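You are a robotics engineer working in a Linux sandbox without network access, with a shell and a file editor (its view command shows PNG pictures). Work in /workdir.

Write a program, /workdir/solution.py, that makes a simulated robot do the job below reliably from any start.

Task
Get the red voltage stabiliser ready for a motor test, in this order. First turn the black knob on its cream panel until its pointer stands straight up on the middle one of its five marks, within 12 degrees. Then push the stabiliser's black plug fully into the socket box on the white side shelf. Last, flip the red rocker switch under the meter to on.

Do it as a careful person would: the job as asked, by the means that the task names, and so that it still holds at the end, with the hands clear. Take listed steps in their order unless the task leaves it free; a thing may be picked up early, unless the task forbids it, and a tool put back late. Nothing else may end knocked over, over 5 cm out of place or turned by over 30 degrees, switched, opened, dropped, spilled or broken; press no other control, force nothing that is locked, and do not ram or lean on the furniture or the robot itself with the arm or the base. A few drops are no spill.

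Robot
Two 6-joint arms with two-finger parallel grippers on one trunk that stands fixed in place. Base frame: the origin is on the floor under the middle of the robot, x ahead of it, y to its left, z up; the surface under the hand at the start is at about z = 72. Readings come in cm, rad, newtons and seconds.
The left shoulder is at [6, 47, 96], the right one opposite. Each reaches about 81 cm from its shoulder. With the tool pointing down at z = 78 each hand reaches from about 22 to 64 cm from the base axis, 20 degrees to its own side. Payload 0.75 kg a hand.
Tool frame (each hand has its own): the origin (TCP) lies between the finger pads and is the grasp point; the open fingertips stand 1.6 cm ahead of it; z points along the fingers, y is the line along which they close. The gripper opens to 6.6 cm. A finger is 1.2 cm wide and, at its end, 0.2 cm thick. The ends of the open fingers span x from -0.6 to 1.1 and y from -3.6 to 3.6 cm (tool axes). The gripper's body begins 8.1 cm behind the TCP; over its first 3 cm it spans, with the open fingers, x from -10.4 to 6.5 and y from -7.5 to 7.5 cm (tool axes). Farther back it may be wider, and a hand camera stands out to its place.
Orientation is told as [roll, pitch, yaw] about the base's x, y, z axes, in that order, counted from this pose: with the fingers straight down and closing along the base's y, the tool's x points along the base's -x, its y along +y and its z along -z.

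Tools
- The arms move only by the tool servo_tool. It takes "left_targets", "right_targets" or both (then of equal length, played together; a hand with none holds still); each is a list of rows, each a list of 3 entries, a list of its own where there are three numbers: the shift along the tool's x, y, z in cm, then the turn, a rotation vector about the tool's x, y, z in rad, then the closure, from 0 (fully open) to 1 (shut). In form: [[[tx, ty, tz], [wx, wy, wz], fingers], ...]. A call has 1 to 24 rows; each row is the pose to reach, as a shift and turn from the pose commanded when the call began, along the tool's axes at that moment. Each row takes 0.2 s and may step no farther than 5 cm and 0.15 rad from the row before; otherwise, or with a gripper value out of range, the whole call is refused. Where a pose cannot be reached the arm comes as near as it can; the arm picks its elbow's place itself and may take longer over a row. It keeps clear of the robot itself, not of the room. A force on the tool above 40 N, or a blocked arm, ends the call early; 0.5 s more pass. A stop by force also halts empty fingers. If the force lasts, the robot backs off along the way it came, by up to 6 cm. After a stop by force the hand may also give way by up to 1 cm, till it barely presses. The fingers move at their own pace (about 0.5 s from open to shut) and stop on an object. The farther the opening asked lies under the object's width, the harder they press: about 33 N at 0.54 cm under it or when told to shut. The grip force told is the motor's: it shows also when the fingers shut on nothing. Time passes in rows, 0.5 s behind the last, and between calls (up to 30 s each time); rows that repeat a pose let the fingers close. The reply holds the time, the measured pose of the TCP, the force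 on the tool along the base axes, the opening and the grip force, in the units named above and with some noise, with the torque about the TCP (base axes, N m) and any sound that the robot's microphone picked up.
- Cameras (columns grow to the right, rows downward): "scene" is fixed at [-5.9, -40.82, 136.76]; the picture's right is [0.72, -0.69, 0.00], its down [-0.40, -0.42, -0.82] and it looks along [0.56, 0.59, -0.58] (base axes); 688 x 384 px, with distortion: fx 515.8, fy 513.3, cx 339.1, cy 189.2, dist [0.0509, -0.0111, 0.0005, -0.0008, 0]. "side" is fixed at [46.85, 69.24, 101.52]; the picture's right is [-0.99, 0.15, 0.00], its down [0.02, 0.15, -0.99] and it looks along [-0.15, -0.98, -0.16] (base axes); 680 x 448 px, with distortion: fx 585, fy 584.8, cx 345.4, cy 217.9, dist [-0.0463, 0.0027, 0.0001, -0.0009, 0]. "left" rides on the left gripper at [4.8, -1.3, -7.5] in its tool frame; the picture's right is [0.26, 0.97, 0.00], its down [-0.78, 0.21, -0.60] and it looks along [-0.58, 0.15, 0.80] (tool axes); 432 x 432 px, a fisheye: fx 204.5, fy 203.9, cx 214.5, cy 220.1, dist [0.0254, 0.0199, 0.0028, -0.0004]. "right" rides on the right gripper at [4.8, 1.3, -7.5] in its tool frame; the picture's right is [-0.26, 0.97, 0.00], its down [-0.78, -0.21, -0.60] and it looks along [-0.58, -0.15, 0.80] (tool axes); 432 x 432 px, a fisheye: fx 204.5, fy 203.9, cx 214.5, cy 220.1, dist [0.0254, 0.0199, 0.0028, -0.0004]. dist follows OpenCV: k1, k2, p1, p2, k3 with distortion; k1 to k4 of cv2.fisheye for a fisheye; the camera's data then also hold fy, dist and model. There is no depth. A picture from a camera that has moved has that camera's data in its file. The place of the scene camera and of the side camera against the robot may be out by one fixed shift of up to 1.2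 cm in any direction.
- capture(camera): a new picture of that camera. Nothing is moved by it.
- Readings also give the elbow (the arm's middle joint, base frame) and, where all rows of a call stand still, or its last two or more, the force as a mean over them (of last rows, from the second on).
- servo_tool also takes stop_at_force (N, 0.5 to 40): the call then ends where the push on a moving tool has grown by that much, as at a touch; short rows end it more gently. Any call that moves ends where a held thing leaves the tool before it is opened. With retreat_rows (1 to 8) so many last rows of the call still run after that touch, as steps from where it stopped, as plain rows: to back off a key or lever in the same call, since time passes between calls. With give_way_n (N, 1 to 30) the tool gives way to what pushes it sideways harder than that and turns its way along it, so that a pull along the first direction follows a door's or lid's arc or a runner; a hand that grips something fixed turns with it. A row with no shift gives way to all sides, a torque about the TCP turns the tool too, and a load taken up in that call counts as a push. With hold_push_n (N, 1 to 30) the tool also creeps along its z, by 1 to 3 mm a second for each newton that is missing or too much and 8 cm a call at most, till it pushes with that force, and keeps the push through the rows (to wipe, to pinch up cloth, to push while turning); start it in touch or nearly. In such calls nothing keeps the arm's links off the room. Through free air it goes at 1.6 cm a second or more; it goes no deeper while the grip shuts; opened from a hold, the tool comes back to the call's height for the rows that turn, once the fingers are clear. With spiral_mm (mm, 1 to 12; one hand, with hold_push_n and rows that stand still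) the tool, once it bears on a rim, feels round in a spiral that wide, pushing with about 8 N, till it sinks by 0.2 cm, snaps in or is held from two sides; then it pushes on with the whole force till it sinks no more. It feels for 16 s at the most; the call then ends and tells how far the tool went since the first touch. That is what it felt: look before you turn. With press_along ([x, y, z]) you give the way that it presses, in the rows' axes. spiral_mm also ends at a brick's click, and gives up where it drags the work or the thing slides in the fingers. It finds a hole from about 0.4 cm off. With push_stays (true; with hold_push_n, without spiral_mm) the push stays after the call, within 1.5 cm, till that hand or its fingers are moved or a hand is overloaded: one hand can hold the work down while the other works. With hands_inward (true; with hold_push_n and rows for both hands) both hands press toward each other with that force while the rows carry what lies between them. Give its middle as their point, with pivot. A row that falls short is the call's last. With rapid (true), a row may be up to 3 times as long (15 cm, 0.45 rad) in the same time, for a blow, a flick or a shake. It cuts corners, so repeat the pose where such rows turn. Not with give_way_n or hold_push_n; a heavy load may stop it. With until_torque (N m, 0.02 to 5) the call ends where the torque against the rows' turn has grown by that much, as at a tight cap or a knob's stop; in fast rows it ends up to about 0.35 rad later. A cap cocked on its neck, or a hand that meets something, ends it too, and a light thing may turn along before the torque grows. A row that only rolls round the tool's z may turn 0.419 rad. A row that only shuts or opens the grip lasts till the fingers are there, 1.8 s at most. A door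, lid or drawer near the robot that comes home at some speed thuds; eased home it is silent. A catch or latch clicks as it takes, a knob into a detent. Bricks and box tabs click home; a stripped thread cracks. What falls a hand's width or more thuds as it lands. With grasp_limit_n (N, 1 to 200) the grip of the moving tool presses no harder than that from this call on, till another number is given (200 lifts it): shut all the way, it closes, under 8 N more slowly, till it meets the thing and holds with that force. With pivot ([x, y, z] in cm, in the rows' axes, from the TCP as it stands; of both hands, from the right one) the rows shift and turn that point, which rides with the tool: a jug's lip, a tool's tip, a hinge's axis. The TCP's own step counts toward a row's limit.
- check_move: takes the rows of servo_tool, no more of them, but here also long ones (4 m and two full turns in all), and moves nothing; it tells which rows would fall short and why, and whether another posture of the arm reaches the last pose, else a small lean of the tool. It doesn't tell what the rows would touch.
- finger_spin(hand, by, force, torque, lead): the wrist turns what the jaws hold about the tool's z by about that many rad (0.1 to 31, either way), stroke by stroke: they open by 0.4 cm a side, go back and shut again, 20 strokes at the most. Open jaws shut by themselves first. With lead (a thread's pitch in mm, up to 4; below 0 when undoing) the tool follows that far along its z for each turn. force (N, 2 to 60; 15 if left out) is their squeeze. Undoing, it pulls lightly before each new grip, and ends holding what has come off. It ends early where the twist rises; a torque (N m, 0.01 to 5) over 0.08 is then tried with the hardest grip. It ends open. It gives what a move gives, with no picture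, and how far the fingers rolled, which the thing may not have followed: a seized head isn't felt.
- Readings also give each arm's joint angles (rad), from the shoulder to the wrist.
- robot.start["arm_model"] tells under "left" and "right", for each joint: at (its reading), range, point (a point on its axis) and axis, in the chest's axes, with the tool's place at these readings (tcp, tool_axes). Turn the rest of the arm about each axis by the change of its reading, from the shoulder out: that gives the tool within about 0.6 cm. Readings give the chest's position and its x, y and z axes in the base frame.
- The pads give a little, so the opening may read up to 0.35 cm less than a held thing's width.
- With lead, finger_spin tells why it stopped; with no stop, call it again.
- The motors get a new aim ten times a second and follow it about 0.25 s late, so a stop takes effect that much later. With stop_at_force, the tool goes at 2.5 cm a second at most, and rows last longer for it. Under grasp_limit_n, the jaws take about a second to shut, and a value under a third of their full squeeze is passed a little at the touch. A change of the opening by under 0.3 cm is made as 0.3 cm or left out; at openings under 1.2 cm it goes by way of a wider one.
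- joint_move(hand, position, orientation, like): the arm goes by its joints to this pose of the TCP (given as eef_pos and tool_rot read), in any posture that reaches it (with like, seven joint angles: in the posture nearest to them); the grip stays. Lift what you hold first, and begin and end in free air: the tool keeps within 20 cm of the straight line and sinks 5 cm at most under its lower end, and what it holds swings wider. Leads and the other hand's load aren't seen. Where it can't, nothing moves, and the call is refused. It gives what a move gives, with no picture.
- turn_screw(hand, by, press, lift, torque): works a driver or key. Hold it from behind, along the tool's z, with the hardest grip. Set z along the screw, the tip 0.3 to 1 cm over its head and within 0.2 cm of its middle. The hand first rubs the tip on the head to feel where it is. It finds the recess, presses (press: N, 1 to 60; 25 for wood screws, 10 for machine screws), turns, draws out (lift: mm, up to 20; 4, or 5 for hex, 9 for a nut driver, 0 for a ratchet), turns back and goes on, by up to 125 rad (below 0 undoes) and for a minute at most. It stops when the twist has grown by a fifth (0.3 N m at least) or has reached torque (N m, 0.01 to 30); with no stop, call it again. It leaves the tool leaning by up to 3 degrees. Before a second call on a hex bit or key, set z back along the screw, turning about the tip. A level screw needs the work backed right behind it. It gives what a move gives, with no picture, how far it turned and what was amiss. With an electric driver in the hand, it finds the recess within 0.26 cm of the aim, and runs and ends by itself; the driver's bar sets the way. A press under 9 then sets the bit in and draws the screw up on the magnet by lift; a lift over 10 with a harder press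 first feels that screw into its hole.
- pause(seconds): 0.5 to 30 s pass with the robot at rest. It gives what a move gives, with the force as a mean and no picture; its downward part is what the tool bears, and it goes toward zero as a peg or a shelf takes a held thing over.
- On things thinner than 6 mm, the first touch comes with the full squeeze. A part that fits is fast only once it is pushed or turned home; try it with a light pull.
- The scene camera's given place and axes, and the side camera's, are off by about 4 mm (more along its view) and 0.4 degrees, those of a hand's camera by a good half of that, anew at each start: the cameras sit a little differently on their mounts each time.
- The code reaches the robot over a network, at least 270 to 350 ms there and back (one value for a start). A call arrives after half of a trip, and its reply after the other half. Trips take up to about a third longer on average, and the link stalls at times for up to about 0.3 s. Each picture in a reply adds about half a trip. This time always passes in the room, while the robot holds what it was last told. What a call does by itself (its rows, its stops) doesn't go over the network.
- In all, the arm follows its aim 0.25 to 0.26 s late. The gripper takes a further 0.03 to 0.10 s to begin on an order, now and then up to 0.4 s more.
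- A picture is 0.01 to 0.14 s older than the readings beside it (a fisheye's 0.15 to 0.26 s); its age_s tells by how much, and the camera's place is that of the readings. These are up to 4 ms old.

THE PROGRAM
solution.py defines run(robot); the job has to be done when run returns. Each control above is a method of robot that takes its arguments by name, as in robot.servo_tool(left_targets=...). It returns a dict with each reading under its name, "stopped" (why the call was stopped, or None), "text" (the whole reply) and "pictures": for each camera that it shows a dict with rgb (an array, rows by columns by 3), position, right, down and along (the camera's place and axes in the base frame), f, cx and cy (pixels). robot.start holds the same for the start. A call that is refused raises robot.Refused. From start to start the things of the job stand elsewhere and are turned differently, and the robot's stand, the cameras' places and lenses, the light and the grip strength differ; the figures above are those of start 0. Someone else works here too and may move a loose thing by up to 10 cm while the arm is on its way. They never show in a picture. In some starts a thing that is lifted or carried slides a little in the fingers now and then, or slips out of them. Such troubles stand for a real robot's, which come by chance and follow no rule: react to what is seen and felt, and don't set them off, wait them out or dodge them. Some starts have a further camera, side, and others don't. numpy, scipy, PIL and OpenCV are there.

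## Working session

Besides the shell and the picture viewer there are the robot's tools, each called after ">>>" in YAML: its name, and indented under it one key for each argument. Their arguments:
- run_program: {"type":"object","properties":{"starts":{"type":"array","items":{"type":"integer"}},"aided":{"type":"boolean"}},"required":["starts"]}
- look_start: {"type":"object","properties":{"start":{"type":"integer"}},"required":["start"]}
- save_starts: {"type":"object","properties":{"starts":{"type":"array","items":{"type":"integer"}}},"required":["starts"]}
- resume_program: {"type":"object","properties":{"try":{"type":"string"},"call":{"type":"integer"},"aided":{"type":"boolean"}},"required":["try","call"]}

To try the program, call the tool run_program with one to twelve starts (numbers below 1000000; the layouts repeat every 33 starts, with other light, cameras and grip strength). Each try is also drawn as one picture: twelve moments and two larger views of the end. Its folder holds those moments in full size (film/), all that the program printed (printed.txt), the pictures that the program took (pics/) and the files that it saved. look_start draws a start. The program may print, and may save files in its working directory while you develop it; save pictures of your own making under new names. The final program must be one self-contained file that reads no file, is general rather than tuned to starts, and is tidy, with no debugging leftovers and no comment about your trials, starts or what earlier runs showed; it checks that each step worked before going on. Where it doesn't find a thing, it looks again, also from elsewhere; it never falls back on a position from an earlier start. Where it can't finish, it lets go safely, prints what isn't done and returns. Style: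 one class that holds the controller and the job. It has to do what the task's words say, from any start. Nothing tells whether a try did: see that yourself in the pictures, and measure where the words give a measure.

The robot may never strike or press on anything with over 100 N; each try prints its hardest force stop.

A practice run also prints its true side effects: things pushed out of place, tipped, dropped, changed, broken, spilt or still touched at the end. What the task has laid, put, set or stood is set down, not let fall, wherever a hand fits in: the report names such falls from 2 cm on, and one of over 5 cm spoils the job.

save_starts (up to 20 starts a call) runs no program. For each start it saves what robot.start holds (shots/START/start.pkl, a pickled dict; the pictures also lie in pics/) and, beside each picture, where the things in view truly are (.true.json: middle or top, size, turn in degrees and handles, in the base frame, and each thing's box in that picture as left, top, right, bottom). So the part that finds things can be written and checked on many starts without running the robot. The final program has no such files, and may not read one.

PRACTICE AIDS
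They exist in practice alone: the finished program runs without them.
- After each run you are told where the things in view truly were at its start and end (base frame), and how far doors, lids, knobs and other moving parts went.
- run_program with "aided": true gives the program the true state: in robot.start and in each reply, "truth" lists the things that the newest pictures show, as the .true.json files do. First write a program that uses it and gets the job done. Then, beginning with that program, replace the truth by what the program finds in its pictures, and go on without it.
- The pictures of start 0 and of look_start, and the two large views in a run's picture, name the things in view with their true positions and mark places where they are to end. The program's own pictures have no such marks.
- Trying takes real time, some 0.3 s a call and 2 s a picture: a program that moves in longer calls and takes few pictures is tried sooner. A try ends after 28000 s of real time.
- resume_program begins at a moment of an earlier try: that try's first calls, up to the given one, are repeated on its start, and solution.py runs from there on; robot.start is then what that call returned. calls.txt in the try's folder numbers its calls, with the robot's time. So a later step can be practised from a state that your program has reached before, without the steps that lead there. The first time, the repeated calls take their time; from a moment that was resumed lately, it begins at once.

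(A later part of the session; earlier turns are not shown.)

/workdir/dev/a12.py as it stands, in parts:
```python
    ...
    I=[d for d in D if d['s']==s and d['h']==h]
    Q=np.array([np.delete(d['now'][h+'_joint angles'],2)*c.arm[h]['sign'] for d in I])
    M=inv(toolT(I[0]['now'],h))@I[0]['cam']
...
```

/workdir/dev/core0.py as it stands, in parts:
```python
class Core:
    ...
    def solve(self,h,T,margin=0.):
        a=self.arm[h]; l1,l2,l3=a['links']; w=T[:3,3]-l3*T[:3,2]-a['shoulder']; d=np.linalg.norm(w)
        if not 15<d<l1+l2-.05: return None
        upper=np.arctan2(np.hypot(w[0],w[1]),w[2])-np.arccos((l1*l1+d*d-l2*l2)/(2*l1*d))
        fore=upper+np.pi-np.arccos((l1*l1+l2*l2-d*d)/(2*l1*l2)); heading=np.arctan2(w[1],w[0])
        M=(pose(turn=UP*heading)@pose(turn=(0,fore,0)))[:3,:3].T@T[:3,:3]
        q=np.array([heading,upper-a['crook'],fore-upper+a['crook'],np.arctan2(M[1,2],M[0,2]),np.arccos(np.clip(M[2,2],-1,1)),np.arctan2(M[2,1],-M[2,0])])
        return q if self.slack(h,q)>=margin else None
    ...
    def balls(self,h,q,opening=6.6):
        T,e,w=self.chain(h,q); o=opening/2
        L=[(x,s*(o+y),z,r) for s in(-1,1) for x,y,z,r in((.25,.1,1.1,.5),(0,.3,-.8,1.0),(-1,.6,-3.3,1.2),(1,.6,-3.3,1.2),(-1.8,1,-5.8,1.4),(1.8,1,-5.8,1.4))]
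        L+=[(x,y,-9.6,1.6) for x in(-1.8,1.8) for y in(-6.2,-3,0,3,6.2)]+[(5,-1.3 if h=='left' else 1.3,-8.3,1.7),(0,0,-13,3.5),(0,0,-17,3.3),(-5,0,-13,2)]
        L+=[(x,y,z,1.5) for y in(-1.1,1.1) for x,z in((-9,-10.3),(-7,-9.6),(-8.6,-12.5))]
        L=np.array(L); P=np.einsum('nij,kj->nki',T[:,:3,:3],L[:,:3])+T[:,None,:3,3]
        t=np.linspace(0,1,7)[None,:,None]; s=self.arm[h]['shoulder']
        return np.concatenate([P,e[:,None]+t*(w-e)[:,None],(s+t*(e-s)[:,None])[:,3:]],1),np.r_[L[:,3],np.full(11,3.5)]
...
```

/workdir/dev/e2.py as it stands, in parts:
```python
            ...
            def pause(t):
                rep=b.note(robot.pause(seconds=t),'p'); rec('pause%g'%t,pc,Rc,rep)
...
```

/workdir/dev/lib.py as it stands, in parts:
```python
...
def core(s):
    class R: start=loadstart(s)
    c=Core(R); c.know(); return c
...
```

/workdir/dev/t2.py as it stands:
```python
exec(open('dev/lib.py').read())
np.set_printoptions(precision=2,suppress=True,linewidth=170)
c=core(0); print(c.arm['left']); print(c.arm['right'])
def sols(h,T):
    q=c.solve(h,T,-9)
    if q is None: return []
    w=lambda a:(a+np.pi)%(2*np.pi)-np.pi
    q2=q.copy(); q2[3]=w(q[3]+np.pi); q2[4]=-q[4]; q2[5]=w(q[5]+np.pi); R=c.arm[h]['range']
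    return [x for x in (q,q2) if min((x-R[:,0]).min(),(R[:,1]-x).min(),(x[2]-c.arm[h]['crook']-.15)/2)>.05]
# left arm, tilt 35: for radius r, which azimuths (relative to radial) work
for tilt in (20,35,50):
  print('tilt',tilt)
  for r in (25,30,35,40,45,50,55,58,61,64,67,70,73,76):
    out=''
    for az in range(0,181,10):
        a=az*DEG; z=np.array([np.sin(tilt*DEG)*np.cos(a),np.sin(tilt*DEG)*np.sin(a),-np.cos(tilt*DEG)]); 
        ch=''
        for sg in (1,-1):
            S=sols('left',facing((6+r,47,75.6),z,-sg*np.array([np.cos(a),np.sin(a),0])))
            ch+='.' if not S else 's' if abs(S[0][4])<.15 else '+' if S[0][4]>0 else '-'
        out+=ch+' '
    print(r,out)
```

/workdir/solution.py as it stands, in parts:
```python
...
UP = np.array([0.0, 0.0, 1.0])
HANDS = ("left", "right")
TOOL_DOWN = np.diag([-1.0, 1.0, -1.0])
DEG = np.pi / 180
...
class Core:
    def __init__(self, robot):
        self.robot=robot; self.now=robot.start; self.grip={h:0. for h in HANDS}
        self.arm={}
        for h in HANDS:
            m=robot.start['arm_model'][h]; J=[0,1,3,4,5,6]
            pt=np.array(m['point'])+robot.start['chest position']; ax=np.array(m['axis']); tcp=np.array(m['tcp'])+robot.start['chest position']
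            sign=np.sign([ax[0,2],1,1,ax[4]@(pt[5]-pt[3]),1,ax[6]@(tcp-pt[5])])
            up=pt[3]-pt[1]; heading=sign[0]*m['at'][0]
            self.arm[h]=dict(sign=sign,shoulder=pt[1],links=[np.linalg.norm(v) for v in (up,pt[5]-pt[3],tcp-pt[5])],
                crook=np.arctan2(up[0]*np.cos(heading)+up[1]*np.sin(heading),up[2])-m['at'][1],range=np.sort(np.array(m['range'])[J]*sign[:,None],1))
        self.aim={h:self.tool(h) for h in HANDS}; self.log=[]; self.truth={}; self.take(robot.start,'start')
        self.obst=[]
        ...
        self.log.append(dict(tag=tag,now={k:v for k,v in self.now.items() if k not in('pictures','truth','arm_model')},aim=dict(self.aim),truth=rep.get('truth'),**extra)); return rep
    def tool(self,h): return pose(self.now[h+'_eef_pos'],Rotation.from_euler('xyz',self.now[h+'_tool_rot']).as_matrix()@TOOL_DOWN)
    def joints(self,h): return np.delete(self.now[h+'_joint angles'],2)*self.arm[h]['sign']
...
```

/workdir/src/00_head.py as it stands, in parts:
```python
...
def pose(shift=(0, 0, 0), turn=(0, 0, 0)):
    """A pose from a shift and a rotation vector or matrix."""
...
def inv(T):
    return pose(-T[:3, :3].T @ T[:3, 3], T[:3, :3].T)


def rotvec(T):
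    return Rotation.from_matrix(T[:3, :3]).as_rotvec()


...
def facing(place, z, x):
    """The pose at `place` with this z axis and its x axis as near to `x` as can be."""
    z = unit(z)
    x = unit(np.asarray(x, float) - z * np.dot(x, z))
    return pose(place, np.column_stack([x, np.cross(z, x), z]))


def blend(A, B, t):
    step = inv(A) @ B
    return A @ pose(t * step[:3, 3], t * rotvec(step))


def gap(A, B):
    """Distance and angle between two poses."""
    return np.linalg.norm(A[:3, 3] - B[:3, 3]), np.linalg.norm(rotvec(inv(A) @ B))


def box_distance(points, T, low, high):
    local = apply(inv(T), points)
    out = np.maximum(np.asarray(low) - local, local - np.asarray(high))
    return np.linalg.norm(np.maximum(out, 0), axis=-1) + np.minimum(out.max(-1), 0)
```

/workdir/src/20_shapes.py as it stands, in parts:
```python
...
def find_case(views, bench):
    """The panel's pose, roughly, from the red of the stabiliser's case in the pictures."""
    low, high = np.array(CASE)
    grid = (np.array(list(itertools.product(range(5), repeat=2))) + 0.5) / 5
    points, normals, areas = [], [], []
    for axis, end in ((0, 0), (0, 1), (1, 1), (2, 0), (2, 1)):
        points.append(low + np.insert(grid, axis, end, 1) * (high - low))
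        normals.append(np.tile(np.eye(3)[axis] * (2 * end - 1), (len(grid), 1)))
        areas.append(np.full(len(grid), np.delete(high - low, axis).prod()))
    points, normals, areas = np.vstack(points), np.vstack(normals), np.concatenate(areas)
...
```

View /workdir/dev/m.png

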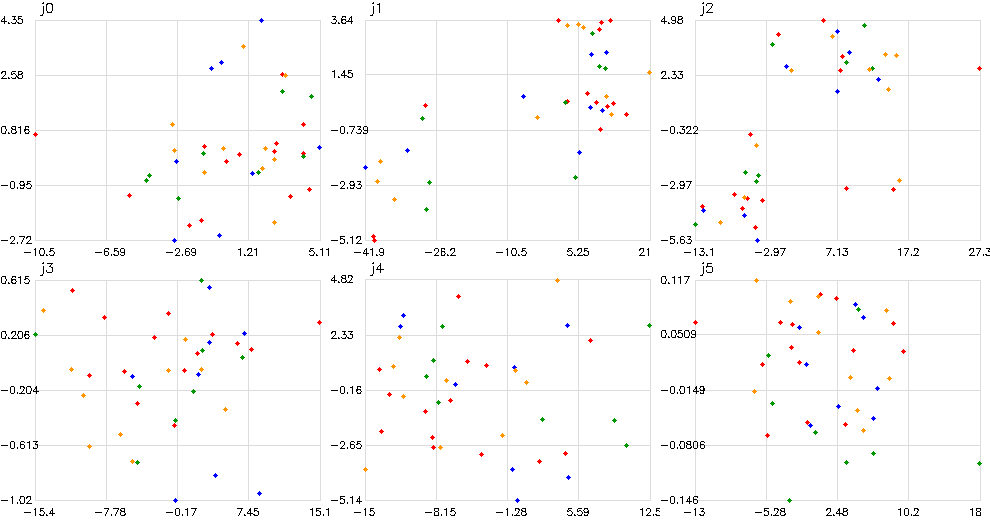

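```bash
cd /workdir && df -h . | tail -1 && cat > dev/t3.py <<'EOF'
exec(open('dev/t2.py').read().split('# left arm')[0].replace("print(c.arm['left']); print(c.arm['right'])",""))
for s in (17,2,3,14,25):
  c=core(s); print('start',s)
  for h in HANDS: c.now[h+'_joint angles']=np.insert(c.solve(h,facing((27,38*(1 if h=='left' else -1),103),(.3,0,-1),(-1,0,0)))*c.arm[h]['sign'],2,0)
  for flip in (0,np.pi):
    for tilt in range(-40,51,5):
        G=c.socket@pose((0,0,1.45),UP*(flip+np.pi/2))@pose(turn=(0,-tilt*DEG,0))@pose((0,0,0),TOOL_DOWN)@pose((-.33,0,-.7))
        for q in sols('left',G):
            P,r=c.balls('left',q,3.4); d={n:(box_distance(P,T,lo,hi)-r).min().round(1) for n,T,lo,hi in c.obst if n in('pipe','trunk','box')}
            if d['pipe']>-.3 : print(' ',round(flip),tilt,q,{k:float(v) for k,v in d.items()},'low %.1f'%((P[0,12:,2]-r[12:]).min()-73.4))
EOF
python dev/t3.py
```

```text
/dev/vda        252G  1.6G   80G   2% /
start 17
  0 -35 [-0.5   0.39  2.83  2.69  0.68 -0.06] {'trunk': -3.0, 'box': 13.0, 'pipe': 2.2} low 3.6
  0 -30 [-0.45  0.32  2.79  2.67  0.5   0.03] {'trunk': -2.4, 'box': 12.3, 'pipe': 1.4} low 4.8
  0 -25 [-0.41  0.28  2.75  2.59  0.33  0.14] {'trunk': -1.8, 'box': 11.5, 'pipe': 0.6} low 6.0
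  0 -25 [-0.41  0.28  2.75 -0.55 -0.33 -3.  ] {'trunk': -1.8, 'box': 11.5, 'pipe': 0.6} low 6.0
  0 -20 [-0.38  0.25  2.7   2.37  0.18  0.4 ] {'trunk': -1.0, 'box': 10.8, 'pipe': -0.1} low 7.1
  0 -20 [-0.38  0.25  2.7  -0.77 -0.18 -2.74] {'trunk': -1.0, 'box': 10.8, 'pipe': -0.1} low 7.1
  3 -40 [-0.18  0.67  1.92 -0.12  1.25 -0.1 ] {'trunk': 13.2, 'box': 4.9, 'pipe': 0.9} low 2.4
  3 -35 [-0.19  0.61  1.98 -0.12  1.16 -0.11] {'trunk': 13.1, 'box': 5.0, 'pipe': 1.2} low 3.6
  3 -30 [-0.19  0.56  2.05 -0.11  1.06 -0.11] {'trunk': 12.2, 'box': 5.1, 'pipe': 1.2} low 4.8
  3 -25 [-0.2   0.5   2.11 -0.1   0.96 -0.12] {'trunk': 11.3, 'box': 5.3, 'pipe': 0.6} low 6.0
  3 -20 [-0.21  0.45  2.18 -0.1   0.85 -0.14] {'trunk': 10.4, 'box': 5.5, 'pipe': -0.1} low 7.1
  3 25 [-0.4   0.26  2.73  2.56  0.31 -2.95] {'trunk': 3.7, 'box': 11.0, 'pipe': 0.1} low 5.9
  3 25 [-0.4   0.26  2.73 -0.58 -0.31  0.19] {'trunk': 3.7, 'box': 11.0, 'pipe': 0.1} low 5.9
  3 30 [-0.44  0.3   2.78 -0.49 -0.47  0.06] {'trunk': 3.2, 'box': 11.5, 'pipe': 0.9} low 5.2
  3 35 [-0.48  0.36  2.82 -0.46 -0.64 -0.03] {'trunk': 2.7, 'box': 12.1, 'pipe': 1.7} low 4.4
start 2
  0 -40 [-0.8   0.64  1.97  1.58  0.48  0.9 ] {'trunk': 11.6, 'box': 13.1, 'pipe': 3.0} low 2.4
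  0 -40 [-0.8   0.64  1.97 -1.56 -0.48 -2.25] {'trunk': 11.6, 'box': 13.1, 'pipe': 3.0} low 2.4
  0 -35 [-0.77  0.63  1.94  1.32  0.42  1.17] {'trunk': 12.0, 'box': 13.0, 'pipe': 2.2} low 3.6
  0 -35 [-0.77  0.63  1.94 -1.82 -0.42 -1.97] {'trunk': 12.0, 'box': 13.0, 'pipe': 2.2} low 3.6
  0 -30 [-0.74  0.62  1.89  1.02  0.41  1.49] {'trunk': 12.6, 'box': 12.3, 'pipe': 1.4} low 4.8
  0 -30 [-0.74  0.62  1.89 -2.12 -0.41 -1.65] {'trunk': 12.6, 'box': 12.3, 'pipe': 1.4} low 4.8
  0 -25 [-0.72  0.62  1.84  0.72  0.44  1.8 ] {'trunk': 13.2, 'box': 11.5, 'pipe': 0.6} low 6.0
  0 -25 [-0.72  0.62  1.84 -2.42 -0.44 -1.34] {'trunk': 13.2, 'box': 11.5, 'pipe': 0.6} low 6.0
  0 -20 [-0.69  0.63  1.79  0.48  0.5   2.05] {'trunk': 14.0, 'box': 10.8, 'pipe': -0.1} low 7.1
  0 -20 [-0.69  0.63  1.79 -2.67 -0.5  -1.09] {'trunk': 14.0, 'box': 10.8, 'pipe': -0.1} low 7.1
  3 25 [-0.71  0.63  1.82  0.69  0.44 -1.3 ] {'trunk': 18.7, 'box': 11.0, 'pipe': 0.1} low 5.9
  3 25 [-0.71  0.63  1.82 -2.45 -0.44  1.84] {'trunk': 18.7, 'box': 11.0, 'pipe': 0.1} low 5.9
  3 30 [-0.73  0.62  1.88  0.98  0.41 -1.6 ] {'trunk': 16.9, 'box': 11.5, 'pipe': 0.9} low 5.2
  3 30 [-0.73  0.62  1.88 -2.16 -0.41  1.54] {'trunk': 16.9, 'box': 11.5, 'pipe': 0.9} low 5.2
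  3 35 [-0.76  0.63  1.92  1.29  0.42 -1.92] {'trunk': 15.1, 'box': 12.1, 'pipe': 1.7} low 4.4
  3 35 [-0.76  0.63  1.92 -1.85 -0.42  1.22] {'trunk': 15.1, 'box': 12.1, 'pipe': 1.7} low 4.4
  3 40 [-0.79  0.64  1.96  1.55  0.47 -2.21] {'trunk': 13.3, 'box': 12.8, 'pipe': 2.5} low 3.6
  3 40 [-0.79  0.64  1.96 -1.59 -0.47  0.94] {'trunk': 13.3, 'box': 12.8, 'pipe': 2.5} low 3.6
  3 45 [-0.81  0.66  1.99  1.75  0.55 -2.42] {'trunk': 11.6, 'box': 13.1, 'pipe': 3.3} low 2.8
  3 45 [-0.81  0.66  1.99 -1.39 -0.55  0.72] {'trunk': 11.6, 'box': 13.1, 'pipe': 3.3} low 2.8
  3 50 [-0.84  0.68  2.02  1.89  0.64 -2.58] {'trunk': 10.0, 'box': 13.1, 'pipe': 3.7} low 2.0
  3 50 [-0.84  0.68  2.02 -1.25 -0.64  0.56] {'trunk': 10.0, 'box': 13.1, 'pipe': 3.7} low 2.0
start 3
  0 -40 [-0.55  0.99  1.19 -0.51  0.32 -2.47] {'trunk': 14.3, 'box': 13.1, 'pipe': 3.0} low 2.4
  0 -40 [-0.55  0.99  1.19  2.63 -0.32  0.67] {'trunk': 14.3, 'box': 13.1, 'pipe': 3.0} low 2.4
  0 -35 [-0.55  1.01  1.1  -0.31  0.45 -2.67] {'trunk': 14.0, 'box': 13.0, 'pipe': 2.2} low 3.6
  0 -35 [-0.55  1.01  1.1   2.84 -0.45  0.47] {'trunk': 14.0, 'box': 13.0, 'pipe': 2.2} low 3.6
  0 -30 [-0.56  1.04  0.99 -0.2   0.61 -2.78] {'trunk': 13.5, 'box': 12.3, 'pipe': 1.4} low 4.8
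  0 -30 [-0.56  1.04  0.99  2.94 -0.61  0.36] {'trunk': 13.5, 'box': 12.3, 'pipe': 1.4} low 4.8
  0 -25 [-0.57  1.1   0.85 -0.13  0.77 -2.85] {'trunk': 12.7, 'box': 11.5, 'pipe': 0.6} low 6.0
  3 25 [-0.57  1.12  0.79 -0.13  0.81  0.29] {'trunk': 12.3, 'box': 10.9, 'pipe': 0.1} low 5.9
  3 30 [-0.56  1.06  0.94 -0.19  0.64  0.35] {'trunk': 13.2, 'box': 11.4, 'pipe': 0.9} low 5.2
  3 30 [-0.56  1.06  0.94  2.95 -0.64 -2.79] {'trunk': 13.2, 'box': 11.4, 'pipe': 0.9} low 5.2
  3 35 [-0.55  1.02  1.06 -0.29  0.48  0.45] {'trunk': 13.8, 'box': 12.0, 'pipe': 1.7} low 4.4
  3 35 [-0.55  1.02  1.06  2.85 -0.48 -2.69] {'trunk': 13.8, 'box': 12.0, 'pipe': 1.7} low 4.4
  3 40 [-0.55  0.99  1.16 -0.47  0.34  0.63] {'trunk': 14.2, 'box': 12.7, 'pipe': 2.5} low 3.6
  3 40 [-0.55  0.99  1.16  2.67 -0.34 -2.51] {'trunk': 14.2, 'box': 12.7, 'pipe': 2.5} low 3.6
  3 45 [-0.54  0.98  1.24 -0.85  0.23  1.01] {'trunk': 14.4, 'box': 13.0, 'pipe': 3.3} low 2.8
  3 45 [-0.54  0.98  1.24  2.29 -0.23 -2.13] {'trunk': 14.4, 'box': 13.0, 'pipe': 3.3} low 2.8
  3 50 [-0.54  0.97  1.31 -1.55  0.19  1.71] {'trunk': 14.5, 'box': 13.0, 'pipe': 3.7} low 2.0
  3 50 [-0.54  0.97  1.31  1.59 -0.19 -1.43] {'trunk': 14.5, 'box': 13.0, 'pipe': 3.7} low 2.0
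start 14
  0 -40 [-0.73  0.81  1.57 -0.53  0.07 -2.57] {'trunk': 16.6, 'box': 13.1, 'pipe': 3.0} low 2.4
  0 -40 [-0.73  0.81  1.57  2.61 -0.07  0.57] {'trunk': 16.6, 'box': 13.1, 'pipe': 3.0} low 2.4
  0 -35 [-0.73  0.82  1.5  -0.15  0.21 -2.96] {'trunk': 16.5, 'box': 13.0, 'pipe': 2.2} low 3.6
  0 -35 [-0.73  0.82  1.5   3.   -0.21  0.19] {'trunk': 16.5, 'box': 13.0, 'pipe': 2.2} low 3.6
  3 25 [-0.74  0.87  1.3  -0.04  0.54  0.08] {'trunk': 15.8, 'box': 11.0, 'pipe': 0.1} low 5.9
  3 30 [-0.73  0.85  1.39 -0.07  0.38  0.11] {'trunk': 16.2, 'box': 11.5, 'pipe': 0.9} low 5.2
  3 35 [-0.73  0.83  1.47 -0.13  0.23  0.17] {'trunk': 16.5, 'box': 12.1, 'pipe': 1.7} low 4.4
  3 40 [-0.73  0.82  1.55 -0.4   0.09  0.44] {'trunk': 16.6, 'box': 12.8, 'pipe': 2.5} low 3.6
  3 40 [-0.73  0.82  1.55  2.74 -0.09 -2.7 ] {'trunk': 16.6, 'box': 12.8, 'pipe': 2.5} low 3.6
  3 45 [-0.73  0.81  1.61 -2.6   0.08  2.64] {'trunk': 16.6, 'box': 13.0, 'pipe': 3.3} low 2.8
  3 45 [-0.73  0.81  1.61  0.54 -0.08 -0.5 ] {'trunk': 16.6, 'box': 13.0, 'pipe': 3.3} low 2.8
  3 50 [-0.73  0.82  1.66 -2.94  0.22  2.98] {'trunk': 16.5, 'box': 13.0, 'pipe': 3.7} low 2.0
  3 50 [-0.73  0.82  1.66  0.2  -0.22 -0.16] {'trunk': 16.5, 'box': 13.0, 'pipe': 3.7} low 2.0
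start 25
  0 -40 [-0.74  0.94  1.29 -0.14  0.22 -2.96] {'trunk': 14.9, 'box': 13.1, 'pipe': 3.0} low 2.4
  0 -40 [-0.74  0.94  1.29  3.   -0.22  0.18] {'trunk': 14.9, 'box': 13.1, 'pipe': 3.0} low 2.4
  3 25 [-0.74  1.06  0.92 -0.03  0.73  0.06] {'trunk': 13.3, 'box': 10.9, 'pipe': 0.1} low 5.9
  3 30 [-0.74  1.    1.06 -0.04  0.56  0.07] {'trunk': 14.0, 'box': 11.4, 'pipe': 0.9} low 5.2
  3 35 [-0.74  0.97  1.17 -0.07  0.4   0.1 ] {'trunk': 14.5, 'box': 12.0, 'pipe': 1.7} low 4.4
  3 40 [-0.74  0.95  1.26 -0.13  0.24  0.16] {'trunk': 14.8, 'box': 12.7, 'pipe': 2.5} low 3.6
  3 45 [-0.74  0.94  1.33 -0.38  0.09  0.41] {'trunk': 15.0, 'box': 13.0, 'pipe': 3.3} low 2.8
  3 45 [-0.74  0.94  1.33  2.76 -0.09 -2.73] {'trunk': 15.0, 'box': 13.0, 'pipe': 3.3} low 2.8
  3 50 [-0.74  0.93  1.4  -2.58  0.07  2.61] {'trunk': 15.0, 'box': 13.0, 'pipe': 3.7} low 2.0
  3 50 [-0.74  0.93  1.4   0.56 -0.07 -0.53] {'trunk': 15.0, 'box': 13.0, 'pipe': 3.7} low 2.0
```

```bash
cd /workdir && cat > src/30_arm.py <<'EOF'


# ---------------------------------------------------------------------------- the arms
# Joints, from the shoulder out: waist, shoulder, elbow, forearm roll, wrist pitch, wrist roll.

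# How far the command has to lead each joint while it moves down (first row) or up.
LAG = np.array([[-3, -33, -7, -5, -8, -3], [3, 10, 10, 3, 3, 5]]) / 1000


def camera_place(pic):
    left, _, right = np.linalg.svd(np.column_stack([pic["right"], pic["down"], pic["along"]]))
    return pose(pic["position"], left @ right)


def tool_reading(readings, hand):
    turn = Rotation.from_euler("xyz", readings[hand + "_tool_rot"]).as_matrix()
    return pose(readings[hand + "_eef_pos"], turn @ TOOL_DOWN)


def describe_arm(start, hand):
    """The arm's build, and its state as the controller keeps it."""
    model = start["arm_model"][hand]
    points, axes = np.array(model["point"]), np.array(model["axis"])
    upper, fore, tool = points[3] - points[1], points[5] - points[3], model["tcp"] - points[5]
    sign = np.sign([axes[0, 2], 1, 1, axes[4] @ fore, 1, axes[6] @ tool])
    heading = sign[0] * model["at"][0]
    aim = tool_reading(start, hand)
    return SimpleNamespace(
        hand=hand, sign=sign, shoulder=points[1] + start["chest position"],
        links=np.linalg.norm([upper, fore, tool], axis=1),
        crook=np.arctan2(upper[:2] @ (np.cos(heading), np.sin(heading)), upper[2]) - model["at"][1],
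        limits=np.sort(np.delete(model["range"], 2, 0) * sign[:, None], 1),
        told_mount=inv(aim) @ camera_place(start["pictures"][hand]), mount=None,
        offset=np.zeros(6), lag=LAG.copy(), aim=aim, closure=0.0, holding=False)


def chain(arm, q):
    """Tool poses, elbows and wrists for rows of joint angles."""
    q = np.atleast_2d(q)

    def link(length, slope):
        return length * np.column_stack([np.sin(slope) * np.cos(q[:, 0]),
                                         np.sin(slope) * np.sin(q[:, 0]), np.cos(slope)])

    elbows = arm.shoulder + link(arm.links[0], q[:, 1] + arm.crook)
    wrists = elbows + link(arm.links[1], q[:, 1] + q[:, 2])
    turns = (Rotation.from_euler("ZY", np.column_stack([q[:, 0], q[:, 1] + q[:, 2]]))
             * Rotation.from_euler("ZYZ", q[:, 3:])).as_matrix()
    tools = np.tile(np.eye(4), (len(q), 1, 1))
    tools[:, :3, :3], tools[:, :3, 3] = turns, wrists + arm.links[2] * turns[:, :, 2]
    return tools, elbows, wrists


def forward(arm, q):
    return chain(arm, q)[0][0]


def twist(A, B):
    """The shift and turn from pose A to pose B, in A's axes."""
    step = inv(A) @ B
    return np.r_[step[:3, 3], rotvec(step)]


def polished(arm, q, T):
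    """The joint angles q, corrected a little so that they give the tool pose T."""
    tools = chain(arm, np.vstack([q, q + 1e-5 * np.eye(6)]))[0]
    weight = np.repeat([1.0, 20.0], 3)
    slopes = np.array([twist(tools[0], tool) * weight for tool in tools[1:]]) / 1e-5
    return q + np.linalg.solve(slopes @ slopes.T + 4 * np.eye(6), slopes @ (twist(tools[0], T) * weight))


def slack(arm, q):
    """How far the joints are from their stops and the elbow from being stretched."""
    read = q - arm.offset
    return min((read - arm.limits[:, 0]).min(), (arm.limits[:, 1] - read).min(),
               (read[2] - arm.crook - 0.15) / 2)


def postures(arm, T, margin=0.04):
    """The joint angles, with the wrist bent either way, that give the tool pose T."""
    upper, fore, tool = arm.links
    wrist = T[:3, 3] - tool * T[:3, 2] - arm.shoulder
    span = np.linalg.norm(wrist)
    if not 10 < span < upper + fore - 0.05:
        return []
    heading = np.arctan2(wrist[1], wrist[0])
    lift = np.arccos(wrist[2] / span) - np.arccos((upper ** 2 + span ** 2 - fore ** 2) / (2 * upper * span))
    bend = np.pi - np.arccos((upper ** 2 + fore ** 2 - span ** 2) / (2 * upper * fore))
    M = (pose(turn=UP * heading) @ pose(turn=(0, lift + bend, 0)))[:3, :3].T @ T[:3, :3]
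    both = [np.array([heading, lift - arm.crook, bend + arm.crook,
                      np.arctan2(way * M[1, 2], way * M[0, 2]), way * np.arccos(np.clip(M[2, 2], -1, 1)),
                      np.arctan2(way * M[2, 1], -way * M[2, 0])]) for way in (1, -1)]
    return [q for q in both if slack(arm, q) >= margin]


def follow(arm, q, poses, margin=0.0):
    """The joint angles through these poses from q on, or None if the arm can't follow them."""
    path = []
    for T in poses:
        options = [p for p in postures(arm, T, margin) if np.abs(p - q).max() < 0.7]
        if not options:
            return None
        q = options[0]
        path.append(q)
    return np.array(path)


def line(A, B, step=0.7, turn=0.05):
    """Poses along the straight way from A (left out) to B."""
    count = int(max(np.divide(gap(A, B), (step, turn)))) + 1
    return [blend(A, B, (k + 1) / count) for k in range(count)]


def joint_line(arm, a, b, step=3.0, turn=0.11):
    tools = chain(arm, np.linspace(a, b, 7))[0]
    far, angle = 6 * np.max([gap(A, B) for A, B in zip(tools, tools[1:])], 0)
    count = int(max(far / step, angle / turn, np.abs(b - a).max() / 0.2)) + 1
    return np.linspace(a, b, count + 1)[1:]


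def balls(arm, q, opening):
    """Spheres (centres for each row of q, radii) that fill the arm; the first 12 are the fingers."""
    finger = [(0.25, 0.1, 1.1, 0.5), (0, 0.3, -0.8, 1), (-1, 0.6, -3.3, 1.2), (1, 0.6, -3.3, 1.2),
              (-1.8, 1, -5.8, 1.4), (1.8, 1, -5.8, 1.4)]
    hand = np.array(
        [(x, side * (opening / 2 + y), z, r) for side in (-1, 1) for x, y, z, r in finger]
        + [(x, y, -9.6, 1.6) for x in (-1.8, 1.8) for y in (-6.2, -3, 0, 3, 6.2)]
        + [(x, y, z, 1.5) for y in (-1.1, 1.1) for x, z in ((-9, -10.3), (-7, -9.6), (-8.6, -12.5))]
        + [(5, arm.told_mount[1, 3], -8.3, 1.7), (0, 0, -13, 3.5), (0, 0, -17, 3.3), (-5, 0, -13, 2)]
        + [(1.2, 0, 2, 2)] * arm.holding)
    tools, elbows, wrists = chain(arm, q)
    t = np.linspace(0, 1, 7)[:, None]
    centres = np.concatenate([hand[:, :3] @ tools[:, :3, :3].transpose(0, 2, 1) + tools[:, None, :3, 3],
                              elbows[:, None] + t * (wrists - elbows)[:, None],
                              arm.shoulder + t[3:] * (elbows - arm.shoulder)[:, None]], 1)
    return centres, np.r_[hand[:, 3], np.full(11, 3.5)]
EOF
cat > src/40_control.py <<'EOF'


class Job:
    """Controls the two arms and does the job with them.

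    Joint angles and tool poses in here are the true ones: the readings plus the joint offsets
    that the hand cameras have shown.
    """

    def __init__(self, robot):
        self.robot, self.now = robot, robot.start
        self.left, self.right = self.arms = [describe_arm(robot.start, hand) for hand in HANDS]
        self.bench = 72.0
        self.panel = self.socket = self.plug = None
        self.sightings = []

    # ------------------------------------------------------------------------ moving

    def joints(self, arm, reading=None):
        q = np.delete(self.now[arm.hand + "_joint angles"], 2) * arm.sign
        return polished(arm, q, tool_reading(self.now, arm.hand) if reading is None else reading) + arm.offset

    def tool(self, arm):
        return forward(arm, self.joints(arm))

    def opening(self, arm):
        return self.now[arm.hand + "_opening"]

    def send(self, arm, poses, **options):
        """Command these poses, one a row; tells whether all of them were played."""
        steps = []
        for A, B in zip([arm.aim] + poses, poses):
            steps += line(A, B, 4.8, 0.145)
        for first in range(0, len(steps), 24):
            part = steps[first:first + 24]
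            rows = [twist(arm.aim, T).reshape(2, 3).tolist() + [arm.closure] for T in part]
            self.now = self.robot.servo_tool(**{arm.hand + "_targets": rows}, **options)
            arm.aim = part[-1]
            if self.now["stopped"]:
                arm.aim = tool_reading(self.now, arm.hand)
                return False
        return True

    def drive(self, arm, path, free=True, rest=3, relax=True, **options):
        """Play a path of joint angles, with each joint led by the lag that its friction causes.

        At the end the lead is taken back, so that the arm doesn't creep on. In free air, what is
        left of the way corrects the lags.
        """
        turned, way, leads = self.joints(arm), np.zeros(6, int), []
        for q in path:
            way = np.where(np.abs(q - turned) > 0.0012, np.sign(q - turned), way)
            turned = np.where((q - turned) * way > 0, q, turned)
            leads.append(arm.lag.mean(0) + way * (arm.lag[1] - arm.lag[0]) / 2)
        commands = list(np.array(path) + leads) + [path[-1] + leads[-1]] * rest + [path[-1] + arm.lag.mean(0)] * relax
        played = self.send(arm, list(chain(arm, np.array(commands) - arm.offset)[0]), **options)
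        if played and free:
            short = path[-1] - self.joints(arm)
            arm.lag = np.clip(arm.lag + short * [way < 0, way > 0], LAG - 0.025, LAG + 0.025)
        return played
EOF
cat > dev/hook.py <<'EOF'


# ---- development hooks (never part of the final program)
import pickle, time
np.set_printoptions(precision=2, suppress=True, linewidth=170)
class Tap:
    def __init__(self, robot):
        self._r = robot; self.start = robot.start; self.Refused = robot.Refused; self.log = []; self.truth = {}
        self._note('start', {}, robot.start)
    def _note(self, name, kw, rep):
        for t in rep.get('truth') or []: self.truth[t['name']] = t
        self.log.append(dict(call=name, kw=kw, rep=dict(rep)))
    def __getattr__(self, name):
        def call(**kw):
            rep = getattr(self._r, name)(**kw); self._note(name, kw, rep)
            if rep.get('stopped'): print('   [call %d %s stopped: %s]' % (len([l for l in self.log if 'call' in l]) - 1, name, rep['stopped']))
            return rep
        return call
def true_frames(T):
    v=T['voltage stabiliser']; a=v['yaw']*DEG; n=np.array([-np.sin(a),np.cos(a),0])
    panel=facing(np.r_[v['centre'][:2],72]+14.55*n,n,np.cross(UP,n))
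    socket=pose(np.r_[T['socket']['centre'][:2],73.4],UP*T['socket']['yaw']*DEG)
    p=T['stabiliser plug']; plug=pose(np.r_[p['centre'][:2],p['centre'][2]+1],UP*p['yaw']*DEG)@pose((0,1.05,0))
    return panel,socket,plug
EOF
cat > dev/e4.py <<'EOF'
def run(robot):
    tap=Tap(robot); j=Job(tap); panel,socket,plug=true_frames(tap.truth); a=j.left; rng=np.random.default_rng(0)
    try:
        G=socket@pose((0,0,7),UP*(1.5*np.pi))@pose(turn=(0,-35*DEG,0))@pose((0,0,0),TOOL_DOWN)
        q=postures(a,G)[0]; j.drive(a,joint_line(a,j.joints(a),q))
        for relax,rest in ((True,3),(False,3),(True,1)):
            print('relax',relax,rest)
            for k in range(6):
                T=pose(rng.normal(size=3)*(.4 if k%2 else 1.))@G; out=[]
                for it in range(4):
                    j.drive(a,follow(a,j.joints(a),line(j.tool(a),T)),relax=relax,rest=rest); e=j.tool(a)[:3,3]-T[:3,3]; out.append(np.linalg.norm(e))
                    tap.log.append(dict(e=(postures(a,T)[0]-j.joints(a)),lag=a.lag.copy()))
                p=j.tool(a)[:3,3]; j.now=tap.pause(seconds=3); print(np.array(out),'creep',j.tool(a)[:3,3]-p,'F',j.now['left_contact_force'])
            print((a.lag*1e3).round())
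    finally:
        pickle.dump(tap.log,open('log.pkl','wb'))
EOF
cat src/00_head.py src/10_vision.py src/20_shapes.py src/30_arm.py src/40_control.py dev/hook.py dev/e4.py > solution.py && python -c "import solution"
```

```text
(no output)
```

>>> run_program:
  starts: [0]
  aided: true

```text
start 0: the program ran to its end; ended at 198 s after 91 calls; force stops 0; side effects: none; picture: runs/006_start0/film.png
truly, at the start (base frame, cm): boost knob middle [44.1, -19.7, 79.6], turned to 0.0 degrees (shut 0.0, open 160.0); stabiliser plug middle [38.7, 3.3, 74.0], turned -127.0 degrees; socket middle [57.3, 6.4, 72.5], turned 45.0 degrees; stabiliser switch middle [51.9, -11.1, 75.6], turned to -12.0 degrees (shut -12.0, open 12.0); voltage stabiliser middle [58.6, -26.3, 80.6], turned 50.0 degrees; stabiliser cord middle [52.0, 6.2, 71.9]; purple slot pick middle [44.4, -30.2, 73.0], turned 140.0 degrees; bearing cup middle [41.9, -38.0, 72.8], turned 45.0 degrees; wooden tool handle middle [48.3, -36.2, 73.3], turned 146.0 degrees; insulation film square middle [25.2, -39.4, 72.0], its own corners [[26.6, -40.3, 72.0], [26.2, -38.0, 72.0], [23.9, -38.5, 72.0], [24.3, -40.7, 72.0]], 100% lying open; insulation film square middle [27.4, -42.6, 72.0], its own corners [[27.5, -44.3, 72.0], [29.0, -42.6, 72.0], [27.2, -41.0, 72.0], [25.7, -42.7, 72.0]], 100% lying open; insulation film square middle [22.7, -41.9, 72.0], its own corners [[23.7, -43.2, 72.0], [24.0, -40.9, 72.0], [21.6, -40.6, 72.0], [21.4, -42.9, 72.0]], 100% lying open; insulation film square middle [24.8, -45.2, 72.0], its own corners [[24.5, -46.8, 72.0], [26.4, -45.6, 72.0], [25.2, -43.6, 72.0], [23.2, -44.8, 72.0]], 100% lying open; insulation film square middle [20.1,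 -44.5, 72.0], its own corners [[20.8, -46.0, 72.0], [21.7, -43.9, 72.0], [19.5, -42.9, 72.0], [18.6, -45.0, 72.0]], 100% lying open; insulation film square middle [22.3, -47.7, 72.0], its own corners [[21.5, -49.2, 72.0], [23.7, -48.6, 72.0], [23.1, -46.3, 72.0], [20.8, -46.9, 72.0]], 100% lying open; small motor rotor middle [44.9, -51.4, 74.0], turned 107.0 degrees
truly, at the end (base frame, cm): boost knob middle [44.1, -19.7, 79.6], turned to 0.0 degrees (shut 0.0, open 160.0); stabiliser plug middle [38.7, 3.3, 74.0], turned -127.0 degrees; socket middle [57.3, 6.4, 72.5], turned 45.0 degrees; stabiliser switch middle [51.9, -11.1, 75.6], turned to -12.0 degrees (shut -12.0, open 12.0); stabiliser cord middle [52.0, 6.2, 71.9]; voltage stabiliser middle [58.6, -26.3, 80.6], turned 50.0 degrees; purple slot pick middle [44.4, -30.2, 73.0], turned 140.0 degrees; bearing cup middle [41.9, -38.0, 72.8], turned 45.0 degrees; wooden tool handle middle [48.3, -36.2, 73.3], turned 146.0 degrees; insulation film square middle [25.2, -39.4, 72.0], its own corners [[26.6, -40.3, 72.0], [26.2, -38.0, 72.0], [23.9, -38.5, 72.0], [24.3, -40.7, 72.0]], 100% lying open; insulation film square middle [27.4, -42.6, 72.0], its own corners [[27.5, -44.3, 72.0], [29.0, -42.6, 72.0], [27.2, -41.0, 72.0], [25.7, -42.7, 72.0]], 100% lying open; insulation film square middle [22.7, -41.9, 72.0], its own corners [[23.7, -43.2, 72.0], [24.0, -40.9, 72.0], [21.6, -40.6, 72.0], [21.4, -42.9, 72.0]], 100% lying open; insulation film square middle [24.8, -45.2, 72.0], its own corners [[24.5, -46.8, 72.0], [26.4, -45.6, 72.0], [25.2, -43.6, 72.0], [23.2, -44.8, 72.0]], 100% lying open; insulation film square middle [20.1, -44.5, 72.0], its own corners [[20.8, -46.0, 72.0], [21.7, -43.9, 72.0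], [19.5, -42.9, 72.0], [18.6, -45.0, 72.0]], 100% lying open; insulation film square middle [22.3, -47.7, 72.0], its own corners [[21.5, -49.2, 72.0], [23.7, -48.6, 72.0], [23.1, -46.3, 72.0], [20.8, -46.9, 72.0]], 100% lying open; small motor rotor middle [44.9, -51.4, 74.0], turned 107.0 degrees
truly, parts that move: boost knob turns from 0 (shut) to 160 (open) degrees: 0 at the start, 0 to 0 on the way, 0 at the end; stabiliser switch turns from -12 (shut) to 12 (open) degrees: -12 at the start, -12 to -12 on the way, -12 at the end
relax True 3
[0.19 0.15 0.11 0.21] creep [ 0.07 -0.04  0.12] F [-9.4, 6.1, -0.9]
[0.23 0.42 0.48 0.15] creep [-0.01 -0.02  0.03] F [4.4, -2.3, -1.5]
[0.15 0.12 0.06 0.09] creep [ 0.1  -0.08  0.15] F [-6.5, 2.7, 0.2]
[0.16 0.15 0.08 0.14] creep [-0.03  0.05 -0.05] F [10.9, -8.2, -1.9]
[0.2  0.22 0.38 0.07] creep [ 0.1  -0.01  0.09] F [-2.2, 1.6, 0.5]
[0.26 0.35 0.23 0.36] creep [-0.01  0.    0.03] F [5.1, -3.5, -2.7]
[[ -3. -37.   5.  -4.  -4.  -4.]
 [  2.   9.  12.   2. -13.  -8.]]
relax False 3
[0.23 0.11 0.05 0.11] creep [-0.04  0.   -0.03] F [5.4, -4.4, -0.4]
[0.52 0.27 0.05 0.19] creep [-0.03 -0.01 -0.02] F [6.4, -3.6, -0.5]
[0.21 0.06 0.38 0.14] creep [ 0.09 -0.05  0.17] F [-6.6, 3.8, -1.8]
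[0.31 0.16 0.17 0.16] creep [-0.01  0.01  0.02] F [3.4, -2.3, -2.5]
[0.36 0.3  0.19 0.32] creep [ 0.07 -0.08  0.28] F [1.8, -0.4, -6.9]
[0.22 0.11 0.06 0.1 ] creep [-0.04  0.03  0.08] F [17.6, -14.1, -6.6]
[[ -4. -31.  -7.   2.  -3.  -1.]
 [  4.  10.   2.   4.  -1.   5.]]
relax True 1
[0.1  0.11 0.22 0.15] creep [ 0.04 -0.02  0.09] F [-1.1, 1.0, -0.8]
[0.37 0.14 0.06 0.09] creep [-0.02 -0.    0.01] F [4.0, -3.0, -1.6]
[0.23 0.15 0.18 0.12] creep [ 0.   -0.    0.01] F [5.0, -3.6, -0.8]
[0.28 0.04 0.14 0.5 ] creep [ 0.08 -0.05  0.15] F [-5.3, 3.9, -2.1]
[0.6  0.41 0.45 0.45] creep [-0.01 -0.08  0.07] F [-7.0, 0.6, -1.6]
[0.65 0.32 0.28 0.15] creep [0.03 0.01 0.06] F [-3.6, 2.7, -1.7]
[[-15. -33. -11.  -3.  -1.  -7.]
 [ 23.  18.   4.   5.  -3.   8.]]
```

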